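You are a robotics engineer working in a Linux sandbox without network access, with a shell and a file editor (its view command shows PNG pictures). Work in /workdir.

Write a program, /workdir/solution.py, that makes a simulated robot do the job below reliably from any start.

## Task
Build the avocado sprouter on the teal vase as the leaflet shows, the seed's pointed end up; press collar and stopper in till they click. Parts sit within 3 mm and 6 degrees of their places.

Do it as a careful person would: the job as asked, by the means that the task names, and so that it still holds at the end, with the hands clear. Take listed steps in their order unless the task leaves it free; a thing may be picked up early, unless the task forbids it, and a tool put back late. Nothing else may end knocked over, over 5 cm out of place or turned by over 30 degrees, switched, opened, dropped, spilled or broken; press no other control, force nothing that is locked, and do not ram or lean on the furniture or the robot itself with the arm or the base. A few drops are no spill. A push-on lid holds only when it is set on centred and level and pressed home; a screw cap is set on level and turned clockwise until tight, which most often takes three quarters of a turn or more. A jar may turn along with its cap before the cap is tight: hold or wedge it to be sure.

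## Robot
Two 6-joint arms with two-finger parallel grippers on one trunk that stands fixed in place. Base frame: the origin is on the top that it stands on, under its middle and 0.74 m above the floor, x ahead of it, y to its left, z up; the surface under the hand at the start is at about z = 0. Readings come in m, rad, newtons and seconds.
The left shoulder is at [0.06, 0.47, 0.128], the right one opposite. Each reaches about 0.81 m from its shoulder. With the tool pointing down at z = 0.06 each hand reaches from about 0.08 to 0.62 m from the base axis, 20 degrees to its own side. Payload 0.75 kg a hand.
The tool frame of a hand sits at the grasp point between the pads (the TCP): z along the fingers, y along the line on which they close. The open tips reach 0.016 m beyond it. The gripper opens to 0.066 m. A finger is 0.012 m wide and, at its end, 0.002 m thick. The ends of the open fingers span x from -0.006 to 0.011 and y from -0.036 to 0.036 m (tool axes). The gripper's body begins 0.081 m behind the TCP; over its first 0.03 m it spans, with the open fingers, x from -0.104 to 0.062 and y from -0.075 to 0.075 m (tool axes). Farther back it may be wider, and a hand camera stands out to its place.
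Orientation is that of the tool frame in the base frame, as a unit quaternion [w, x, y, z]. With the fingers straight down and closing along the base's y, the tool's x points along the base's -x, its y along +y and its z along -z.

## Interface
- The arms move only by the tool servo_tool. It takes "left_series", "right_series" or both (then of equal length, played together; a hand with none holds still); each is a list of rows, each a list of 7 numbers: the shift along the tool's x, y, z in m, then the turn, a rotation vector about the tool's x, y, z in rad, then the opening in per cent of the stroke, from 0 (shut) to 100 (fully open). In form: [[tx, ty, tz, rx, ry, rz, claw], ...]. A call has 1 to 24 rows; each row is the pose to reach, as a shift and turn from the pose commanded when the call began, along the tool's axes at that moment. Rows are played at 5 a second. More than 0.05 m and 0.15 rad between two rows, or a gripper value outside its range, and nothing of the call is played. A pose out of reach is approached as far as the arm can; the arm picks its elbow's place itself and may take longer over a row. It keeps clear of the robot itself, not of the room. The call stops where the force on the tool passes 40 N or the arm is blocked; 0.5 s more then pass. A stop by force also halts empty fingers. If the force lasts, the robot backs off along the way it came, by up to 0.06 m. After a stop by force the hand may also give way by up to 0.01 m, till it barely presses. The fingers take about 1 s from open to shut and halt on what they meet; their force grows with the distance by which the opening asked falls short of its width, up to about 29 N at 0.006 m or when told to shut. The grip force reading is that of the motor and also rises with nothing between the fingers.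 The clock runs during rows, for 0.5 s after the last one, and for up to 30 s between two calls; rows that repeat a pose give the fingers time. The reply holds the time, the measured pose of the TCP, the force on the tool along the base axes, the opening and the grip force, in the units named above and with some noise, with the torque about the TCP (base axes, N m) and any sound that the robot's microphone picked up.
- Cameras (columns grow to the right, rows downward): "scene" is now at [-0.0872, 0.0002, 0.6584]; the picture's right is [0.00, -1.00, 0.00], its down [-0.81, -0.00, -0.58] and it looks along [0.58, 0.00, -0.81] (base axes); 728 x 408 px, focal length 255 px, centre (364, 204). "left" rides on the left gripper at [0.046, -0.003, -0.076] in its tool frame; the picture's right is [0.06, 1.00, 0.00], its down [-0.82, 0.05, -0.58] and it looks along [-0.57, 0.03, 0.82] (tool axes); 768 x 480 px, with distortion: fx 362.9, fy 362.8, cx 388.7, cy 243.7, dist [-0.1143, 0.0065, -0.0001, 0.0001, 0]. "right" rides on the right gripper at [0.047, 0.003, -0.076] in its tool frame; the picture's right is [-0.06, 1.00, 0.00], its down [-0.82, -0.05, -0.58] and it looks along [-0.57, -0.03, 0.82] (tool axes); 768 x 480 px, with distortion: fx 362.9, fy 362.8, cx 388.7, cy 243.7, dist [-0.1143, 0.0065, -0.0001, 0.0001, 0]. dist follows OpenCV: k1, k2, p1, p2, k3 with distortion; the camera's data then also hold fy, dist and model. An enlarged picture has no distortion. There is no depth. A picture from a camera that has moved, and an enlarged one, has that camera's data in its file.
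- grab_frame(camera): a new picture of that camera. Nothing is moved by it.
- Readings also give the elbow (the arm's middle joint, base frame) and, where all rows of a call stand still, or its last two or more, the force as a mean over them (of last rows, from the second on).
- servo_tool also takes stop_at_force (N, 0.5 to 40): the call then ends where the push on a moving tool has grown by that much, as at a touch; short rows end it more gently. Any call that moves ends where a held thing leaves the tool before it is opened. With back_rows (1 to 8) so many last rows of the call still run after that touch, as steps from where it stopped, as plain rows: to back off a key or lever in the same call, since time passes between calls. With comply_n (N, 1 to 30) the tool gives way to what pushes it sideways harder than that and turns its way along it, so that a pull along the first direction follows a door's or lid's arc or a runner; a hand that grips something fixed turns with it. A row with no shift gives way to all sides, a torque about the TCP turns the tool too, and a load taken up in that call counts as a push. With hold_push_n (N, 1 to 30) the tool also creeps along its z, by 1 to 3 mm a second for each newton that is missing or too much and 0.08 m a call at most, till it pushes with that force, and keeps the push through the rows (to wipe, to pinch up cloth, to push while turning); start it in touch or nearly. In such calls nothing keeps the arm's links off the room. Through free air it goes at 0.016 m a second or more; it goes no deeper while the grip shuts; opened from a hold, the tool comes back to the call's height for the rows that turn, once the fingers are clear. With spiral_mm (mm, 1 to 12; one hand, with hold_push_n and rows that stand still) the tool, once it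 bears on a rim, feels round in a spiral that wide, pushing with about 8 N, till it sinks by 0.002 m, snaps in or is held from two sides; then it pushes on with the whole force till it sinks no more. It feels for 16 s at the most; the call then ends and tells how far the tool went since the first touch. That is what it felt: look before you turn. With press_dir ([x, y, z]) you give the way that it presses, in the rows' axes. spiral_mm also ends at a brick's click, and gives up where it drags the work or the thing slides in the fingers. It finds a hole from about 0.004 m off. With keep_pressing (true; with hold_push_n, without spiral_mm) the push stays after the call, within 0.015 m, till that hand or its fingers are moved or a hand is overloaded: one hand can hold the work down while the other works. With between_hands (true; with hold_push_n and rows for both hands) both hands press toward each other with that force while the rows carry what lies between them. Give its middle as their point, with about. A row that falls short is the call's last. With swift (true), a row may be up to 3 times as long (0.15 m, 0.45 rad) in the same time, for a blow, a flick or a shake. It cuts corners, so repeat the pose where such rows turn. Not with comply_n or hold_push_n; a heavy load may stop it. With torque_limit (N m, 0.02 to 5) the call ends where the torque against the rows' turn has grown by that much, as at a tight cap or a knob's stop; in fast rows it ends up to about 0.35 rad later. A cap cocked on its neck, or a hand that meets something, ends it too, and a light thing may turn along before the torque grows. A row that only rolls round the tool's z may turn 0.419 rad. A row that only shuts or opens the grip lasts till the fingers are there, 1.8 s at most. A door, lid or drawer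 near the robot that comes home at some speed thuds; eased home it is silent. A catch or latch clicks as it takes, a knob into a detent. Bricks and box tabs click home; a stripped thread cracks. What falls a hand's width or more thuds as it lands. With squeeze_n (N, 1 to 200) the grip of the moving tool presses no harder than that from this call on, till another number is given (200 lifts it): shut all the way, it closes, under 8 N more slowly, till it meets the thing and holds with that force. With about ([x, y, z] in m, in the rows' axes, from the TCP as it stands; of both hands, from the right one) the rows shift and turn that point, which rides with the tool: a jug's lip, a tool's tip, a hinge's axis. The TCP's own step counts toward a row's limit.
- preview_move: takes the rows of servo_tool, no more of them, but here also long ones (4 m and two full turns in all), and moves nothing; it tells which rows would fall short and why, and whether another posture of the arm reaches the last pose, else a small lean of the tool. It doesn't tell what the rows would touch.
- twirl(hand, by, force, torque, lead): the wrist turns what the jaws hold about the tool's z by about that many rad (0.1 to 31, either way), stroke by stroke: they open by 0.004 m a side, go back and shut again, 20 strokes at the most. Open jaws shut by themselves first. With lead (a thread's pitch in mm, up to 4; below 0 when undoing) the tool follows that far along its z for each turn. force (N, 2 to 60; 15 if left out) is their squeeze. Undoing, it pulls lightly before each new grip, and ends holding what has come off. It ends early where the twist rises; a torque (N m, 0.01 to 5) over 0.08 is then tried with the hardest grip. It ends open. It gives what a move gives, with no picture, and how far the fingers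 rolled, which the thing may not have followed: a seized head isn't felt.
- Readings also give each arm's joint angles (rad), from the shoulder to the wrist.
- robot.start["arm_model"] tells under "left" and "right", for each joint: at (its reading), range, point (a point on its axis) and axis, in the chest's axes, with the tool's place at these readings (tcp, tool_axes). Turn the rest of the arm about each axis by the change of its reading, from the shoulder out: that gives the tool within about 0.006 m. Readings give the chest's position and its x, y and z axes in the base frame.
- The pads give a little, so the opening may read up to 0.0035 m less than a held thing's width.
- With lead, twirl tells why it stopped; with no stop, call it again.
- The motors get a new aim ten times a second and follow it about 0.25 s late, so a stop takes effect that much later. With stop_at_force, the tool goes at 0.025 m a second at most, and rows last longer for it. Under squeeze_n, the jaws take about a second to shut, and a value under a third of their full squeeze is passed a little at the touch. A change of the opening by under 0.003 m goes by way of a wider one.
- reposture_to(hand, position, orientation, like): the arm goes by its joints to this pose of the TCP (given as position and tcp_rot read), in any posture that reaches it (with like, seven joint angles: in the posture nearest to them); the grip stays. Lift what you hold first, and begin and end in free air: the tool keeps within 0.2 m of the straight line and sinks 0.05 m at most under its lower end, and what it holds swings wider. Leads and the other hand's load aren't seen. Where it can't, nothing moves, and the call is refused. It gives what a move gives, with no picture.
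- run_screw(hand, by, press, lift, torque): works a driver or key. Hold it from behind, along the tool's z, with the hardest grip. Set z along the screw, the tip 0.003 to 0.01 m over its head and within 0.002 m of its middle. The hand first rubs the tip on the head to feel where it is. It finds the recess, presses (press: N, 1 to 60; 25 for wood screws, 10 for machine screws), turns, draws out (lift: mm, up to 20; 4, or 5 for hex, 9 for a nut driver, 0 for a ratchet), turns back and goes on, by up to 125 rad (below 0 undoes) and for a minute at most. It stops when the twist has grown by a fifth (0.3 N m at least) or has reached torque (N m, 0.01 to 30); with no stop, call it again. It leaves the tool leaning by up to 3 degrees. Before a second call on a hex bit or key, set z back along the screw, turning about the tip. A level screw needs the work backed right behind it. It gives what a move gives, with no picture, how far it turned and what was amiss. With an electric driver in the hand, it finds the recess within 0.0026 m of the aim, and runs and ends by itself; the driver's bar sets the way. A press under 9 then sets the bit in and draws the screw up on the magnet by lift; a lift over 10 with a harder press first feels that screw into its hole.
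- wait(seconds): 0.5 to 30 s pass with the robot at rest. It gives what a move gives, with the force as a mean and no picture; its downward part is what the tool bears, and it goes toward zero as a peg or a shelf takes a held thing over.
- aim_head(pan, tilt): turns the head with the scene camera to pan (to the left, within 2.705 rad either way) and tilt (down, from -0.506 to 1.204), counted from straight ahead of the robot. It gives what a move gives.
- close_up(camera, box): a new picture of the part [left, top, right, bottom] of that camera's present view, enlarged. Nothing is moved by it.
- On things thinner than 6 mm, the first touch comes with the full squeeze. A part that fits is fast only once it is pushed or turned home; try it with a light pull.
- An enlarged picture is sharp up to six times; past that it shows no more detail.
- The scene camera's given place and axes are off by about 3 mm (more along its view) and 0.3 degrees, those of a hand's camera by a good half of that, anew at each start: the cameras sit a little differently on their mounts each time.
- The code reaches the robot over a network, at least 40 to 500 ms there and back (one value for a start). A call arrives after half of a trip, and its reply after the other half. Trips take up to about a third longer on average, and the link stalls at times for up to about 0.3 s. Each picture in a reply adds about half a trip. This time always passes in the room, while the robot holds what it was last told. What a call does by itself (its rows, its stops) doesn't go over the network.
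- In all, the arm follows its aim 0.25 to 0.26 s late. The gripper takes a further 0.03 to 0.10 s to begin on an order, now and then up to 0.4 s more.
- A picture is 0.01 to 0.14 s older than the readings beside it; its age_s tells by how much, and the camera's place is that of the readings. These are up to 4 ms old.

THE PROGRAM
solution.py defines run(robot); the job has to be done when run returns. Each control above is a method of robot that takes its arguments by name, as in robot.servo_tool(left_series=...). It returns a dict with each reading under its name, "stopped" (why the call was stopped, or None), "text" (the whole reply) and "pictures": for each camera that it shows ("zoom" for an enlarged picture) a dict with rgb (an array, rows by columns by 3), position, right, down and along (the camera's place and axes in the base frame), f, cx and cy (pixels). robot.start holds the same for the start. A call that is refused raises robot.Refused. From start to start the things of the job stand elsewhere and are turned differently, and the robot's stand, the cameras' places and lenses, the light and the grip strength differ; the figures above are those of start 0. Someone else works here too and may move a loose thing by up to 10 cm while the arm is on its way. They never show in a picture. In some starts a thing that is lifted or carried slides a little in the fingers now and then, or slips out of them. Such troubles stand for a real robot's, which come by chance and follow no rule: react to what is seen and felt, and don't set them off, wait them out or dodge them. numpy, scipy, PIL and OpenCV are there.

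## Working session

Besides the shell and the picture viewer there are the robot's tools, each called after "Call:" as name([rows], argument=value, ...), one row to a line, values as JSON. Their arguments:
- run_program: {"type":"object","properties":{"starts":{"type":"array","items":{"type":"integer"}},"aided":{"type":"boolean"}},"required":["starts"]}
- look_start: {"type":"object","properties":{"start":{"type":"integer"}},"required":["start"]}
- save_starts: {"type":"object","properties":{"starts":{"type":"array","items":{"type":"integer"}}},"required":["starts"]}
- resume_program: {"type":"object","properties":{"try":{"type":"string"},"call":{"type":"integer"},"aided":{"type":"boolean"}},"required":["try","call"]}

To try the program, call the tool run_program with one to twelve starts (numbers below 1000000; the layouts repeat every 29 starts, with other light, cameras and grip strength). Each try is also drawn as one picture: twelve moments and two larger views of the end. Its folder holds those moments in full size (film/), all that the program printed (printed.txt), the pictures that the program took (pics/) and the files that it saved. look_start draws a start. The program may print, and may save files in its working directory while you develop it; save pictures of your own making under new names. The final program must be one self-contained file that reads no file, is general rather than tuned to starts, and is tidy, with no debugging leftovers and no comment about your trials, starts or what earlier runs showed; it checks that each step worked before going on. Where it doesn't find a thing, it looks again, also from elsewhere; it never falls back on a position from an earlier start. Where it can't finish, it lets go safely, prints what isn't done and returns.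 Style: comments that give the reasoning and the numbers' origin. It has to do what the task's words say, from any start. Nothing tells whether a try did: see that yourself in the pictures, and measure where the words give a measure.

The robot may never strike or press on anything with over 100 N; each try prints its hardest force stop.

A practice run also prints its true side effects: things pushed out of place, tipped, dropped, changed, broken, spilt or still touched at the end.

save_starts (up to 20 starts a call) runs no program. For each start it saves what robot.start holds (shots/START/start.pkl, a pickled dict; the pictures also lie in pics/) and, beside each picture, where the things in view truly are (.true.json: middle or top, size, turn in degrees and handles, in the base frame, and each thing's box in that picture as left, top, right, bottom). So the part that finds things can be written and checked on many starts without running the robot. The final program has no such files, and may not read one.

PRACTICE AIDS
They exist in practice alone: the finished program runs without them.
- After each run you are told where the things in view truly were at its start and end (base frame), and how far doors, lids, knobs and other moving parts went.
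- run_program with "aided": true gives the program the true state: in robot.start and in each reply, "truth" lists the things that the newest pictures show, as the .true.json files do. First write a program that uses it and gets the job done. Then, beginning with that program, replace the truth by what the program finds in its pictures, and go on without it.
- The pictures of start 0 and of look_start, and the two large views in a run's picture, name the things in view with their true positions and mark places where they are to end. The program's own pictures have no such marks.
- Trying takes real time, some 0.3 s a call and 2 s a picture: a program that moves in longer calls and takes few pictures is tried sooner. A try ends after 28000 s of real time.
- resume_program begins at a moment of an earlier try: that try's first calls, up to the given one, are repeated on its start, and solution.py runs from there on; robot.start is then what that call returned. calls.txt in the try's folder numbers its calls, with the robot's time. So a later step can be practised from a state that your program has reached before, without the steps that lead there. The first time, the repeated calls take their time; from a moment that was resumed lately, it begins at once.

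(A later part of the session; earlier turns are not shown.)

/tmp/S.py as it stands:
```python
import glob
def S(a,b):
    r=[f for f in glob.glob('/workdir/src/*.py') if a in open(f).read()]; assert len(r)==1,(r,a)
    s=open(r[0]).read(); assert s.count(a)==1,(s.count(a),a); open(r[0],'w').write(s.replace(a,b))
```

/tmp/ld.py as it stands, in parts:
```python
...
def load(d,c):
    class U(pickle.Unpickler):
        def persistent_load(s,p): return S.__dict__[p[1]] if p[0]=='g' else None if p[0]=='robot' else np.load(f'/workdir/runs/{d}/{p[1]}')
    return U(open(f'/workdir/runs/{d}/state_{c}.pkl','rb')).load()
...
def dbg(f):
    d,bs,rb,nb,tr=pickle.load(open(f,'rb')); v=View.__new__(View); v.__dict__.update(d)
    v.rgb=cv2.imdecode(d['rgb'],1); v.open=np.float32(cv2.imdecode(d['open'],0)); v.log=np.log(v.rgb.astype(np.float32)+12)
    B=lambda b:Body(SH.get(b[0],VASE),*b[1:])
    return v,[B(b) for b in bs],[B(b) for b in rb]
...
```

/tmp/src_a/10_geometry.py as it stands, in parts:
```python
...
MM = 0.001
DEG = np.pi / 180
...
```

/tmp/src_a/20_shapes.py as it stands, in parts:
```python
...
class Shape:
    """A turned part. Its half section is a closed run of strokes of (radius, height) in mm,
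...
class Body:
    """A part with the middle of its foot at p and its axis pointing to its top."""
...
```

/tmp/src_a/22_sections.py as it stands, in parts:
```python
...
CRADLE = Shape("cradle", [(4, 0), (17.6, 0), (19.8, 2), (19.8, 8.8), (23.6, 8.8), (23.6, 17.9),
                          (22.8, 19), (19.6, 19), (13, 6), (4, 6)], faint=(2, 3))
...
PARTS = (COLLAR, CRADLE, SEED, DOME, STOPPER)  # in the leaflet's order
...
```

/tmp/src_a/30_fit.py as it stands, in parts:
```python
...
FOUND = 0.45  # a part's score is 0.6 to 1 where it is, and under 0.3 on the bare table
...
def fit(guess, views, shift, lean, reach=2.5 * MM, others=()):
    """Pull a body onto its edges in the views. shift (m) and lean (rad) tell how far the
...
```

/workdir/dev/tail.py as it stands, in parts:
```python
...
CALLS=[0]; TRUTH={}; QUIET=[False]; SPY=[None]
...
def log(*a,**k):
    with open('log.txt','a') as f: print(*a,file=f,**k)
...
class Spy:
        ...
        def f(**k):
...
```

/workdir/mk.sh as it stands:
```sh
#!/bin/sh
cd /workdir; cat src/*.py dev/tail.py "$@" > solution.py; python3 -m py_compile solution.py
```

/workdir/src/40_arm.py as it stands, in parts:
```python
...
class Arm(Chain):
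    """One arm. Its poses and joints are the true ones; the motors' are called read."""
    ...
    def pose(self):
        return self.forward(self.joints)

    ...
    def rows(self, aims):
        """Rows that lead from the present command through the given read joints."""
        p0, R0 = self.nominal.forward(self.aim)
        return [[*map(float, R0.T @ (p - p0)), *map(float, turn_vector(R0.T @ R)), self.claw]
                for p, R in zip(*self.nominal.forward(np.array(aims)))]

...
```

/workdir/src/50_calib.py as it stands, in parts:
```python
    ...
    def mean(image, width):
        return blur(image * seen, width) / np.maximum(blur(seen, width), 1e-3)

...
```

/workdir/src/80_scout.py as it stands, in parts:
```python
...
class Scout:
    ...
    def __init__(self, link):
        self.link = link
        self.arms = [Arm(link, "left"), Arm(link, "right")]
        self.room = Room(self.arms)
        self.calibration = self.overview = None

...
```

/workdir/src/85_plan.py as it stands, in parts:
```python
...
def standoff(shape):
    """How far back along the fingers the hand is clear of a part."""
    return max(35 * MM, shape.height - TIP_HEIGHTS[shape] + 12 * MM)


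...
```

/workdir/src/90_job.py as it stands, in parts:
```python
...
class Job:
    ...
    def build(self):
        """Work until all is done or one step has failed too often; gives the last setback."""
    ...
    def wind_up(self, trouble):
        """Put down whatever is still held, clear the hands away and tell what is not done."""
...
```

```bash
cd /workdir; cat > /tmp/ud2.py <<'E'
exec(open('/tmp/ld.py').read())
D=pickle.load(open('/tmp/ud.pkl','rb'))
def opt(make,x,cases):
    def sc(x):
        sh=make(*x); return [fit(Body(sh,b.p,b.axis),[v],1.5*MM,4*DEG,reach=1.5*MM).score for v,b in cases]
    best=np.mean(sc(x)); print(x,np.round(sc(x),2))
    for step in (0.6,0.3,0.15):
        for i in range(len(x)):
            for s in (-step,step):
                while True:
                    y=list(x); y[i]=round(y[i]+s,2); m=np.mean(sc(y))
                    if m<=best+0.002: break
                    x,best=y,m
    print(x,np.round(sc(x),2)); return x
b=Body(CRADLE,np.array([0.4107,-0.047,0.0181])+0.0095*np.array([.2,.26,.945]),[-.2,-.26,-.945])
fs=[f for f in glob.glob('runs/070_start297/dbg_*standoff.pkl') if int(f.split('dbg_')[1][:3])>150]+['runs/070_start297/dbg_133_find.pkl','runs/070_start297/dbg_144_find.pkl','runs/070_start297/dbg_159_find.pkl']
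cases=[(dbg(f)[0],b) for f in fs]+[(dbg(f)[0],dbg(f)[1][0]) for f,a,s in D['cradle'] if s>0.8]
for faint in ((2,3),()):
    mk=lambda r1,r2,z2,z3,rh:Shape("cradle", [(rh, 0), (r1, 0), (r2, z2), (r2, z3), (23.6, z3), (23.6, 17.9),(22.8, 19), (19.6, 19), (13, 6), (rh, 6)], faint=faint)
    opt(mk,[17.6,19.8,2,8.8,4],cases)
cases=[(dbg(f)[0],dbg(f)[1][0]) for f,a,s in D['stopper'][8:] if s>0.6][::2]
for faint in ((2,3),()):
    mk=lambda r1,r2,z2,z3:Shape("stopper", [(0, 0), (r1, 0), (r2, z2), (r2, z3), (13, z3), (13, 21.1), (11, 23),(0, 23)], faint=faint)
    opt(mk,[5.8,7.4,2,9.1],cases)
E
time python3 /tmp/ud2.py
```

```text
[17.6, 19.8, 2, 8.8, 4] [0.55 0.66 0.78 0.75 0.66 0.88]
[18.8, 20.1, 1.7, 8.8, 4] [0.94 0.89 0.86 0.91 0.9  0.93]
[17.6, 19.8, 2, 8.8, 4] [0.66 0.66 0.78 0.73 0.72 0.8 ]
[18.5, 19.95, 1.4, 9.1, 4] [0.93 0.9  0.89 0.9  0.88 0.93]
[5.8, 7.4, 2, 9.1] [0.98 0.99 0.97 0.93 0.72 0.97 0.74 0.96 0.98 0.98 0.99 0.98]
[6.1, 7.4, 2, 9.1] [0.99 0.99 0.98 0.99 0.98 0.97 0.99 0.98 0.98 0.99 0.99 0.98]
[5.8, 7.4, 2, 9.1] [0.9  0.92 0.91 0.86 0.74 0.91 0.72 0.86 0.91 0.92 0.92 0.92]
[6.1, 7.55, 1.7, 9.1] [0.92 0.93 0.92 0.92 0.88 0.92 0.88 0.83 0.92 0.93 0.93 0.92]
real	0m37.245s
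user	0m37.203s
sys	0m0.219s
```

```bash
cd /workdir; python3 - <<'E'
exec(open('/tmp/S.py').read())
S("(17.6, 0), (19.8, 2), (19.8, 8.8)","(18.7, 0), (20, 1.5), (20, 8.8)")
S("(5.8, 0), (7.4, 2)","(6.1, 0), (7.4, 2)")
S("if rival.score > max(best.score, FOUND) + 0.15:","if rival.score > max(best.score, FOUND) + 0.12:")
E
cat > dev/drop.py <<'E'


def run(robot):
    robot=Spy(robot); job=Job(robot); robot.job=job
    rng=np.random.default_rng(); todo={PARTS[i] for i in rng.permutation(5)[:3]}
    servo,follow,mount,set_down=Arm.servo,Arm.follow,Job.mount,Job.set_down; flag=[0]
    def m(self,*a): flag[0]=1; return mount(self,*a)
    def s(self,rows):
        if flag[0] and self.load and self.load.shape in todo:
            todo.remove(self.load.shape); flag[0]=0; k=int(min(rng.integers(3,15),len(rows)-4))
            servo(self,rows[:k]+[r[:6]+[100.] for r in rows[k:k+3]]+[rows[k+2][:6]+[100.]]); self.stopped=f'DROPPED {self.load.shape.name} {np.round(self.pose[0],2)}'
        else: flag[0]=0; servo(self,rows)
    Arm.servo=s; Job.mount=m
    g=Job.__init__.__globals__; n0=g['note']
    g['note']=lambda *a: n0(*a) if a[0] in('Setback:','  tumbled','  NOT SEATED') or 'pop' in a else log(f'[{CALLS[0]}]',*a)
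    job.wind_up(job.build())
E
./mk.sh dev/drop.py
```

```text
(no output)
```

Call:
run_program(starts=[0,2,3,6,7,9,12,14,21,26])

```text
start 0: the program crashed; ended at 122 s after 53 calls; force stops 0; side effects: none; picture: runs/071_start0/film.png
truly, at the start (base frame, m): sprouting vase middle [0.332, 0.074, 0.056], turned 119.0 degrees; seed cradle middle [0.438, -0.219, 0.01], turned 23.0 degrees; avocado seed middle [0.149, -0.231, 0.022], turned 28.0 degrees; glass dome middle [0.244, -0.322, 0.042], turned -26.0 degrees; cork collar middle [0.215, 0.005, 0.011], turned 158.0 degrees; vent stopper middle [0.2, -0.082, 0.013], turned -94.0 degrees; sprouter parts tray middle [0.322, -0.17, 0.007], turned -90.0 degrees; sprouter leaflet middle [0.592, -0.034, 0.133], turned -86.0 degrees
truly, at the end (base frame, m): sprouting vase middle [0.332, 0.074, 0.056], turned 119.0 degrees; seed cradle middle [0.438, -0.219, 0.01], turned 23.0 degrees; avocado seed middle [0.149, -0.231, 0.022], turned 28.0 degrees; glass dome middle [0.244, -0.322, 0.042], turned -26.0 degrees; cork collar middle [0.215, 0.005, 0.011], turned 158.0 degrees; vent stopper middle [0.2, -0.082, 0.013], turned -94.0 degrees
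Traceback (most recent call last):
  File "solution.py", line 2376, in run
    job.wind_up(job.build())
                ~~~~~~~~~^^
  File "solution.py", line 2270, in build
    self.advance(wary=attempts[stage] < ATTEMPTS - 3)
    ~~~~~~~~~~~~^^^^^^^^^^^^^^^^^^^^^^^^^^^^^^^^^^^^^
  File "solution.py", line 2214, in advance
    note(shape.name, arm.side, round(move.cost, 2), "pitch", round(np.arcsin(move.R[2, 0]) / -DEG), np.round(move.target.p, 3))  # DEBUG
    ~~~~^^^^^^^^^^^^^^^^^^^^^^^^^^^^^^^^^^^^^^^^^^^^^^^^^^^^^^^^^^^^^^^^^^^^^^^^^^^^^^^^^^^^^^^^^^^^^^^^^^^^^^^^^^^^^^^^^^^^^^^
  File "solution.py", line 2375, in <lambda>
    g['note']=lambda *a: n0(*a) if a[0] in('Setback:','  tumbled','  NOT SEATED') or 'pop' in a else log(f'[{CALLS[0]}]',*a)
                                                                                     ^^^^^^^^^^
ValueError: The truth value of an array with more than one element is ambiguous. Use a.any() or a.all()

start 2: the program crashed; ended at 133 s after 53 calls; force stops 0; side effects: none; picture: runs/071_start2/film.png
truly, at the start (base frame, m): sprouting vase middle [0.204, 0.077, 0.056], turned 73.0 degrees; seed cradle middle [0.184, -0.033, 0.01], turned -63.0 degrees; avocado seed middle [0.417, -0.289, 0.022], turned 138.0 degrees; glass dome middle [0.246, -0.398, 0.042], turned 156.0 degrees; cork collar middle [0.257, -0.22, 0.016], turned 124.0 degrees; vent stopper middle [0.101, -0.18, 0.012], turned -116.0 degrees; sprouter parts tray middle [0.222, -0.22, 0.007], turned -90.0 degrees; sprouter leaflet middle [0.504, 0.031, 0.133], turned -93.0 degrees
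truly, at the end (base frame, m): sprouting vase middle [0.204, 0.077, 0.056], turned 73.0 degrees; seed cradle middle [0.184, -0.033, 0.01], turned -63.0 degrees; avocado seed middle [0.417, -0.289, 0.022], turned 138.0 degrees; glass dome middle [0.246, -0.398, 0.042], turned 156.0 degrees; cork collar middle [0.257, -0.22, 0.016], turned 124.0 degrees; vent stopper middle [0.101, -0.18, 0.012], turned -116.0 degrees
Traceback (most recent call last):
  File "solution.py", line 2376, in run
    job.wind_up(job.build())
                ~~~~~~~~~^^
  File "solution.py", line 2270, in build
    self.advance(wary=attempts[stage] < ATTEMPTS - 3)
    ~~~~~~~~~~~~^^^^^^^^^^^^^^^^^^^^^^^^^^^^^^^^^^^^^
  File "solution.py", line 2214, in advance
    note(shape.name, arm.side, round(move.cost, 2), "pitch", round(np.arcsin(move.R[2, 0]) / -DEG), np.round(move.target.p, 3))  # DEBUG
    ~~~~^^^^^^^^^^^^^^^^^^^^^^^^^^^^^^^^^^^^^^^^^^^^^^^^^^^^^^^^^^^^^^^^^^^^^^^^^^^^^^^^^^^^^^^^^^^^^^^^^^^^^^^^^^^^^^^^^^^^^^^
  File "solution.py", line 2375, in <lambda>
    g['note']=lambda *a: n0(*a) if a[0] in('Setback:','  tumbled','  NOT SEATED') or 'pop' in a else log(f'[{CALLS[0]}]',*a)
                                                                                     ^^^^^^^^^^
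ValueError: The truth value of an array with more than one element is ambiguous. Use a.any() or a.all()

start 3: the program crashed; ended at 120 s after 52 calls; force stops 0; side effects: none; picture: runs/071_start3/film.png
truly, at the start (base frame, m): sprouting vase middle [0.288, 0.074, 0.056], turned 81.0 degrees; seed cradle middle [0.4, -0.029, 0.011], turned 40.0 degrees; avocado seed middle [0.113, -0.314, 0.022], turned 135.0 degrees; glass dome middle [0.188, -0.062, 0.042], turned 55.0 degrees; cork collar middle [0.372, -0.258, 0.016], turned 96.0 degrees; vent stopper middle [0.377, 0.149, 0.012], turned -173.0 degrees; sprouter parts tray middle [0.322, -0.17, 0.007], turned -90.0 degrees; sprouter leaflet middle [0.59, -0.091, 0.133], turned -90.0 degrees
truly, at the end (base frame, m): sprouting vase middle [0.288, 0.074, 0.056], turned 81.0 degrees; seed cradle middle [0.4, -0.029, 0.011], turned 40.0 degrees; avocado seed middle [0.113, -0.314, 0.022], turned 135.0 degrees; glass dome middle [0.188, -0.062, 0.042], turned 55.0 degrees; cork collar middle [0.372, -0.258, 0.016], turned 96.0 degrees; vent stopper middle [0.377, 0.149, 0.012], turned -173.0 degrees
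Traceback (most recent call last):
  File "solution.py", line 2376, in run
    job.wind_up(job.build())
                ~~~~~~~~~^^
  File "solution.py", line 2270, in build
    self.advance(wary=attempts[stage] < ATTEMPTS - 3)
    ~~~~~~~~~~~~^^^^^^^^^^^^^^^^^^^^^^^^^^^^^^^^^^^^^
  File "solution.py", line 2214, in advance
    note(shape.name, arm.side, round(move.cost, 2), "pitch", round(np.arcsin(move.R[2, 0]) / -DEG), np.round(move.target.p, 3))  # DEBUG
    ~~~~^^^^^^^^^^^^^^^^^^^^^^^^^^^^^^^^^^^^^^^^^^^^^^^^^^^^^^^^^^^^^^^^^^^^^^^^^^^^^^^^^^^^^^^^^^^^^^^^^^^^^^^^^^^^^^^^^^^^^^^
  File "solution.py", line 2375, in <lambda>
    g['note']=lambda *a: n0(*a) if a[0] in('Setback:','  tumbled','  NOT SEATED') or 'pop' in a else log(f'[{CALLS[0]}]',*a)
                                                                                     ^^^^^^^^^^
ValueError: The truth value of an array with more than one element is ambiguous. Use a.any() or a.all()

start 6: the program crashed; ended at 121 s after 48 calls; force stops 0; side effects: none; picture: runs/071_start6/film.png
truly, at the start (base frame, m): sprouting vase middle [0.248, 0.066, 0.056], turned 78.0 degrees; seed cradle middle [0.111, -0.137, 0.011], turned -168.0 degrees; avocado seed middle [0.256, -0.267, 0.027], turned 90.0 degrees; glass dome middle [0.119, 0.019, 0.042], turned 131.0 degrees; cork collar middle [0.383, -0.219, 0.011], turned 93.0 degrees; vent stopper middle [0.103, -0.227, 0.013], turned -89.0 degrees; sprouter leaflet middle [0.483, 0.117, 0.133], turned -98.0 degrees; sprouter parts tray middle [0.222, -0.17, 0.007], turned -90.0 degrees
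truly, at the end (base frame, m): sprouting vase middle [0.248, 0.066, 0.056], turned 78.0 degrees; seed cradle middle [0.111, -0.137, 0.011], turned -168.0 degrees; avocado seed middle [0.256, -0.267, 0.027], turned 90.0 degrees; glass dome middle [0.119, 0.019, 0.042], turned 131.0 degrees; cork collar middle [0.383, -0.219, 0.011], turned 93.0 degrees; vent stopper middle [0.103, -0.227, 0.013], turned -89.0 degrees
Traceback (most recent call last):
  File "solution.py", line 2376, in run
    job.wind_up(job.build())
                ~~~~~~~~~^^
  File "solution.py", line 2270, in build
    self.advance(wary=attempts[stage] < ATTEMPTS - 3)
    ~~~~~~~~~~~~^^^^^^^^^^^^^^^^^^^^^^^^^^^^^^^^^^^^^
  File "solution.py", line 2214, in advance
    note(shape.name, arm.side, round(move.cost, 2), "pitch", round(np.arcsin(move.R[2, 0]) / -DEG), np.round(move.target.p, 3))  # DEBUG
    ~~~~^^^^^^^^^^^^^^^^^^^^^^^^^^^^^^^^^^^^^^^^^^^^^^^^^^^^^^^^^^^^^^^^^^^^^^^^^^^^^^^^^^^^^^^^^^^^^^^^^^^^^^^^^^^^^^^^^^^^^^^
  File "solution.py", line 2375, in <lambda>
    g['note']=lambda *a: n0(*a) if a[0] in('Setback:','  tumbled','  NOT SEATED') or 'pop' in a else log(f'[{CALLS[0]}]',*a)
                                                                                     ^^^^^^^^^^
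ValueError: The truth value of an array with more than one element is ambiguous. Use a.any() or a.all()

start 7: the program crashed; ended at 127 s after 53 calls; force stops 0; side effects: none; picture: runs/071_start7/film.png
truly, at the start (base frame, m): sprouting vase middle [0.3, 0.051, 0.056], turned -82.0 degrees; seed cradle middle [0.409, 0.066, 0.01], turned -51.0 degrees; avocado seed middle [0.187, -0.072, 0.022], turned 16.0 degrees; glass dome middle [0.228, -0.342, 0.042], turned -125.0 degrees; cork collar middle [0.365, -0.153, 0.016], turned 16.0 degrees; vent stopper middle [0.312, -0.115, 0.017], turned 54.0 degrees; sprouter parts tray middle [0.322, -0.17, 0.007], turned -90.0 degrees; sprouter leaflet middle [0.605, 0.051, 0.133], turned -93.0 degrees
truly, at the end (base frame, m): sprouting vase middle [0.3, 0.051, 0.056], turned -82.0 degrees; seed cradle middle [0.409, 0.066, 0.01], turned -51.0 degrees; avocado seed middle [0.187, -0.072, 0.022], turned 16.0 degrees; glass dome middle [0.228, -0.342, 0.042], turned -125.0 degrees; cork collar middle [0.365, -0.153, 0.016], turned 16.0 degrees; vent stopper middle [0.312, -0.115, 0.017], turned 54.0 degrees
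Traceback (most recent call last):
  File "solution.py", line 2376, in run
    job.wind_up(job.build())
                ~~~~~~~~~^^
  File "solution.py", line 2270, in build
    self.advance(wary=attempts[stage] < ATTEMPTS - 3)
    ~~~~~~~~~~~~^^^^^^^^^^^^^^^^^^^^^^^^^^^^^^^^^^^^^
  File "solution.py", line 2214, in advance
    note(shape.name, arm.side, round(move.cost, 2), "pitch", round(np.arcsin(move.R[2, 0]) / -DEG), np.round(move.target.p, 3))  # DEBUG
    ~~~~^^^^^^^^^^^^^^^^^^^^^^^^^^^^^^^^^^^^^^^^^^^^^^^^^^^^^^^^^^^^^^^^^^^^^^^^^^^^^^^^^^^^^^^^^^^^^^^^^^^^^^^^^^^^^^^^^^^^^^^
  File "solution.py", line 2375, in <lambda>
    g['note']=lambda *a: n0(*a) if a[0] in('Setback:','  tumbled','  NOT SEATED') or 'pop' in a else log(f'[{CALLS[0]}]',*a)
                                                                                     ^^^^^^^^^^
ValueError: The truth value of an array with more than one element is ambiguous. Use a.any() or a.all()

start 9: the program crashed; ended at 143 s after 53 calls; force stops 0; side effects: none; picture: runs/071_start9/film.png
truly, at the start (base frame, m): sprouting vase middle [0.319, 0.089, 0.056], turned -104.0 degrees; seed cradle middle [0.33, -0.311, 0.011], turned 60.0 degrees; avocado seed middle [0.421, 0.052, 0.022], turned 95.0 degrees; glass dome middle [0.269, -0.083, 0.047], turned 48.0 degrees; cork collar middle [0.207, -0.181, 0.013], turned -5.0 degrees; vent stopper middle [0.376, -0.142, 0.017], turned 102.0 degrees; sprouter parts tray middle [0.322, -0.17, 0.007], turned -90.0 degrees; sprouter leaflet middle [0.597, 0.001, 0.133], turned -91.0 degrees
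truly, at the end (base frame, m): sprouting vase middle [0.319, 0.089, 0.056], turned -104.0 degrees; seed cradle middle [0.33, -0.311, 0.011], turned 60.0 degrees; avocado seed middle [0.421, 0.052, 0.022], turned 95.0 degrees; glass dome middle [0.269, -0.083, 0.047], turned 48.0 degrees; cork collar middle [0.207, -0.181, 0.013], turned -5.0 degrees; vent stopper middle [0.376, -0.142, 0.017], turned 102.0 degrees
Traceback (most recent call last):
  File "solution.py", line 2376, in run
    job.wind_up(job.build())
                ~~~~~~~~~^^
  File "solution.py", line 2270, in build
    self.advance(wary=attempts[stage] < ATTEMPTS - 3)
    ~~~~~~~~~~~~^^^^^^^^^^^^^^^^^^^^^^^^^^^^^^^^^^^^^
  File "solution.py", line 2214, in advance
    note(shape.name, arm.side, round(move.cost, 2), "pitch", round(np.arcsin(move.R[2, 0]) / -DEG), np.round(move.target.p, 3))  # DEBUG
    ~~~~^^^^^^^^^^^^^^^^^^^^^^^^^^^^^^^^^^^^^^^^^^^^^^^^^^^^^^^^^^^^^^^^^^^^^^^^^^^^^^^^^^^^^^^^^^^^^^^^^^^^^^^^^^^^^^^^^^^^^^^
  File "solution.py", line 2375, in <lambda>
    g['note']=lambda *a: n0(*a) if a[0] in('Setback:','  tumbled','  NOT SEATED') or 'pop' in a else log(f'[{CALLS[0]}]',*a)
                                                                                     ^^^^^^^^^^
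ValueError: The truth value of an array with more than one element is ambiguous. Use a.any() or a.all()

start 12: the program crashed; ended at 127 s after 56 calls; force stops 0; side effects: none; picture: runs/071_start12/film.png
truly, at the start (base frame, m): sprouting vase middle [0.297, 0.06, 0.056], turned 36.0 degrees; seed cradle middle [0.177, 0.006, 0.01], turned 160.0 degrees; avocado seed middle [0.256, -0.259, 0.027], turned -116.0 degrees; glass dome middle [0.255, -0.083, 0.047], turned 131.0 degrees; cork collar middle [0.165, -0.087, 0.016], turned 173.0 degrees; vent stopper middle [0.119, -0.216, 0.012], turned 90.0 degrees; sprouter leaflet middle [0.502, 0.065, 0.133], turned -93.0 degrees; sprouter parts tray middle [0.222, -0.17, 0.007], turned -90.0 degrees
truly, at the end (base frame, m): sprouting vase middle [0.297, 0.06, 0.056], turned 36.0 degrees; seed cradle middle [0.177, 0.006, 0.01], turned 160.0 degrees; avocado seed middle [0.256, -0.259, 0.027], turned -116.0 degrees; glass dome middle [0.255, -0.083, 0.047], turned 131.0 degrees; cork collar middle [0.165, -0.087, 0.016], turned 173.0 degrees; vent stopper middle [0.119, -0.216, 0.012], turned 90.0 degrees
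Traceback (most recent call last):
  File "solution.py", line 2376, in run
    job.wind_up(job.build())
                ~~~~~~~~~^^
  File "solution.py", line 2270, in build
    self.advance(wary=attempts[stage] < ATTEMPTS - 3)
    ~~~~~~~~~~~~^^^^^^^^^^^^^^^^^^^^^^^^^^^^^^^^^^^^^
  File "solution.py", line 2214, in advance
    note(shape.name, arm.side, round(move.cost, 2), "pitch", round(np.arcsin(move.R[2, 0]) / -DEG), np.round(move.target.p, 3))  # DEBUG
    ~~~~^^^^^^^^^^^^^^^^^^^^^^^^^^^^^^^^^^^^^^^^^^^^^^^^^^^^^^^^^^^^^^^^^^^^^^^^^^^^^^^^^^^^^^^^^^^^^^^^^^^^^^^^^^^^^^^^^^^^^^^
  File "solution.py", line 2375, in <lambda>
    g['note']=lambda *a: n0(*a) if a[0] in('Setback:','  tumbled','  NOT SEATED') or 'pop' in a else log(f'[{CALLS[0]}]',*a)
                                                                                     ^^^^^^^^^^
ValueError: The truth value of an array with more than one element is ambiguous. Use a.any() or a.all()

start 14: the program crashed; ended at 146 s after 68 calls; force stops 0; side effects: none; picture: runs/071_start14/film.png
truly, at the start (base frame, m): sprouting vase middle [0.287, 0.084, 0.056], turned 162.0 degrees; seed cradle middle [0.146, -0.09, 0.01], turned -89.0 degrees; avocado seed middle [0.232, -0.338, 0.022], turned -133.0 degrees; glass dome middle [0.405, -0.011, 0.042], turned 152.0 degrees; cork collar middle [0.434, -0.096, 0.011], turned 87.0 degrees; vent stopper middle [0.22, -0.192, 0.012], turned 180.0 degrees; sprouter parts tray middle [0.322, -0.17, 0.007], turned -78.0 degrees; sprouter leaflet middle [0.598, 0.06, 0.133], turned -88.0 degrees
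truly, at the end (base frame, m): sprouting vase middle [0.377, 0.107, 0.056], turned 163.0 degrees; seed cradle middle [0.146, -0.09, 0.01], turned -89.0 degrees; avocado seed middle [0.232, -0.338, 0.022], turned -133.0 degrees; glass dome middle [0.405, -0.011, 0.042], turned 152.0 degrees; cork collar middle [0.434, -0.096, 0.011], turned 87.0 degrees; vent stopper middle [0.22, -0.192, 0.012], turned 180.0 degrees
[55] Setback: the vase is no longer where it was
Traceback (most recent call last):
  File "solution.py", line 2376, in run
    job.wind_up(job.build())
                ~~~~~~~~~^^
  File "solution.py", line 2270, in build
    self.advance(wary=attempts[stage] < ATTEMPTS - 3)
    ~~~~~~~~~~~~^^^^^^^^^^^^^^^^^^^^^^^^^^^^^^^^^^^^^
  File "solution.py", line 2214, in advance
    note(shape.name, arm.side, round(move.cost, 2), "pitch", round(np.arcsin(move.R[2, 0]) / -DEG), np.round(move.target.p, 3))  # DEBUG
    ~~~~^^^^^^^^^^^^^^^^^^^^^^^^^^^^^^^^^^^^^^^^^^^^^^^^^^^^^^^^^^^^^^^^^^^^^^^^^^^^^^^^^^^^^^^^^^^^^^^^^^^^^^^^^^^^^^^^^^^^^^^
  File "solution.py", line 2375, in <lambda>
    g['note']=lambda *a: n0(*a) if a[0] in('Setback:','  tumbled','  NOT SEATED') or 'pop' in a else log(f'[{CALLS[0]}]',*a)
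                                                                                     ^^^^^^^^^^
ValueError: The truth value of an array with more than one element is ambiguous. Use a.any() or a.all()

start 21: the program crashed; ended at 140 s after 53 calls; force stops 0; side effects: none; picture: runs/071_start21/film.png
truly, at the start (base frame, m): sprouting vase middle [0.287, 0.048, 0.056], turned 90.0 degrees; seed cradle middle [0.16, -0.125, 0.01], turned -170.0 degrees; avocado seed middle [0.43, -0.056, 0.022], turned 112.0 degrees; glass dome middle [0.371, -0.197, 0.047], turned -109.0 degrees; cork collar middle [0.356, -0.118, 0.016], turned -90.0 degrees; vent stopper middle [0.238, -0.324, 0.012], turned -118.0 degrees; sprouter parts tray middle [0.322, -0.17, 0.007], turned -90.0 degrees; sprouter leaflet middle [0.609, 0.109, 0.133], turned -91.0 degrees
truly, at the end (base frame, m): sprouting vase middle [0.287, 0.048, 0.056], turned 90.0 degrees; seed cradle middle [0.16, -0.125, 0.01], turned -170.0 degrees; avocado seed middle [0.43, -0.056, 0.022], turned 112.0 degrees; glass dome middle [0.371, -0.197, 0.047], turned -109.0 degrees; cork collar middle [0.356, -0.118, 0.016], turned -90.0 degrees; vent stopper middle [0.238, -0.324, 0.012], turned -118.0 degrees
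Traceback (most recent call last):
  File "solution.py", line 2376, in run
    job.wind_up(job.build())
                ~~~~~~~~~^^
  File "solution.py", line 2270, in build
    self.advance(wary=attempts[stage] < ATTEMPTS - 3)
    ~~~~~~~~~~~~^^^^^^^^^^^^^^^^^^^^^^^^^^^^^^^^^^^^^
  File "solution.py", line 2214, in advance
    note(shape.name, arm.side, round(move.cost, 2), "pitch", round(np.arcsin(move.R[2, 0]) / -DEG), np.round(move.target.p, 3))  # DEBUG
    ~~~~^^^^^^^^^^^^^^^^^^^^^^^^^^^^^^^^^^^^^^^^^^^^^^^^^^^^^^^^^^^^^^^^^^^^^^^^^^^^^^^^^^^^^^^^^^^^^^^^^^^^^^^^^^^^^^^^^^^^^^^
  File "solution.py", line 2375, in <lambda>
    g['note']=lambda *a: n0(*a) if a[0] in('Setback:','  tumbled','  NOT SEATED') or 'pop' in a else log(f'[{CALLS[0]}]',*a)
                                                                                     ^^^^^^^^^^
ValueError: The truth value of an array with more than one element is ambiguous. Use a.any() or a.all()

start 26: the program crashed; ended at 119 s after 53 calls; force stops 0; side effects: none; picture: runs/071_start26/film.png
truly, at the start (base frame, m): sprouting vase middle [0.291, 0.147, 0.056], turned -89.0 degrees; seed cradle middle [0.354, 0.033, 0.01], turned -140.0 degrees; avocado seed middle [0.177, -0.077, 0.022], turned 93.0 degrees; glass dome middle [0.258, 0.031, 0.042], turned 139.0 degrees; cork collar middle [0.447, -0.126, 0.011], turned 179.0 degrees; vent stopper middle [0.331, -0.192, 0.017], turned -119.0 degrees; sprouter parts tray middle [0.322, -0.17, 0.007], turned -90.0 degrees; sprouter leaflet middle [0.602, 0.028, 0.133], turned -92.0 degrees
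truly, at the end (base frame, m): sprouting vase middle [0.291, 0.147, 0.056], turned -89.0 degrees; seed cradle middle [0.354, 0.033, 0.01], turned -140.0 degrees; avocado seed middle [0.177, -0.077, 0.022], turned 93.0 degrees; glass dome middle [0.258, 0.031, 0.042], turned 139.0 degrees; cork collar middle [0.447, -0.126, 0.011], turned 179.0 degrees; vent stopper middle [0.331, -0.192, 0.017], turned -119.0 degrees
Traceback (most recent call last):
  File "solution.py", line 2376, in run
    job.wind_up(job.build())
                ~~~~~~~~~^^
  File "solution.py", line 2270, in build
    self.advance(wary=attempts[stage] < ATTEMPTS - 3)
    ~~~~~~~~~~~~^^^^^^^^^^^^^^^^^^^^^^^^^^^^^^^^^^^^^
  File "solution.py", line 2214, in advance
    note(shape.name, arm.side, round(move.cost, 2), "pitch", round(np.arcsin(move.R[2, 0]) / -DEG), np.round(move.target.p, 3))  # DEBUG
    ~~~~^^^^^^^^^^^^^^^^^^^^^^^^^^^^^^^^^^^^^^^^^^^^^^^^^^^^^^^^^^^^^^^^^^^^^^^^^^^^^^^^^^^^^^^^^^^^^^^^^^^^^^^^^^^^^^^^^^^^^^^
  File "solution.py", line 2375, in <lambda>
    g['note']=lambda *a: n0(*a) if a[0] in('Setback:','  tumbled','  NOT SEATED') or 'pop' in a else log(f'[{CALLS[0]}]',*a)
                                                                                     ^^^^^^^^^^
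ValueError: The truth value of an array with more than one element is ambiguous. Use a.any() or a.all()
```

```bash
cd /workdir && ls && ls src dev && cat mk.sh fin.sh && cat dev/drop.py && wc -l src/*.py
```

```text
__pycache__
after.py
audit.py
before.py
dev
fin.sh
lay.py
mk.sh
mont.py
pics
raise_t.py
runs
shots
solution.py
src
start0
starts.py
wall_t.py
dev:
base0.py
c1.py
c2.py
c3.py
c4.py
c5.py
c6.py
cal.py
drop.py
dyn0.py
dyn1.py
e1.py
e2.py
e3.py
e4.py
e5.py
e6.py
e7.py
e8.py
e9.py
ed.py
f1.py
f2.py
f3.py
final_a.py
fit0.py
g1.py
g2.py
g3.py
k1.py
k2.py
k3.py
k4.py
k5.py
k6.py
kin0.py
l1.py
lib.py
loc0.py
mic.py
n1.py
n2.py
n3.py
p1.py
p2.py
pl.py
pull.py
r1.py
re.py
resume.txt
s1.py
s2.py
seedfit.py
seeds.py
sol_043.py
src_v1
src_v2
t1.py
t2.py
t3.py
t4.py
t5.py
tail.py
x1.py
x1a.py
x2.py
x3.py
x4.py
x5.py
x6.py
x7.py
x8.py
x9.py
y1.py
y2.py
z1.py
z2.py

src:
10_geometry.py
20_shapes.py
22_sections.py
30_fit.py
40_arm.py
50_calib.py
60_room.py
70_survey.py
80_scout.py
85_plan.py
90_job.py
#!/bin/sh
cd /workdir; cat src/*.py dev/tail.py "$@" > solution.py; python3 -m py_compile solution.py
#!/bin/sh
cd /workdir; cat src/*.py | grep -v '# DEBUG$' > solution.py; python3 -m py_compile solution.py


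def run(robot):
    robot=Spy(robot); job=Job(robot); robot.job=job
    rng=np.random.default_rng(); todo={PARTS[i] for i in rng.permutation(5)[:3]}
    servo,follow,mount,set_down=Arm.servo,Arm.follow,Job.mount,Job.set_down; flag=[0]
    def m(self,*a): flag[0]=1; return mount(self,*a)
    def s(self,rows):
        if flag[0] and self.load and self.load.shape in todo:
            todo.remove(self.load.shape); flag[0]=0; k=int(min(rng.integers(3,15),len(rows)-4))
            servo(self,rows[:k]+[r[:6]+[100.] for r in rows[k:k+3]]+[rows[k+2][:6]+[100.]]); self.stopped=f'DROPPED {self.load.shape.name} {np.round(self.pose[0],2)}'
        else: flag[0]=0; servo(self,rows)
    Arm.servo=s; Job.mount=m
    g=Job.__init__.__globals__; n0=g['note']
    g['note']=lambda *a: n0(*a) if a[0] in('Setback:','  tumbled','  NOT SEATED') or 'pop' in a else log(f'[{CALLS[0]}]',*a)
    job.wind_up(job.build())
   173 src/10_geometry.py
   133 src/20_shapes.py
    63 src/22_sections.py
   145 src/30_fit.py
   352 src/40_arm.py
   247 src/50_calib.py
   258 src/60_room.py
   130 src/70_survey.py
   241 src/80_scout.py
   148 src/85_plan.py
   409 src/90_job.py
  2299 total
```

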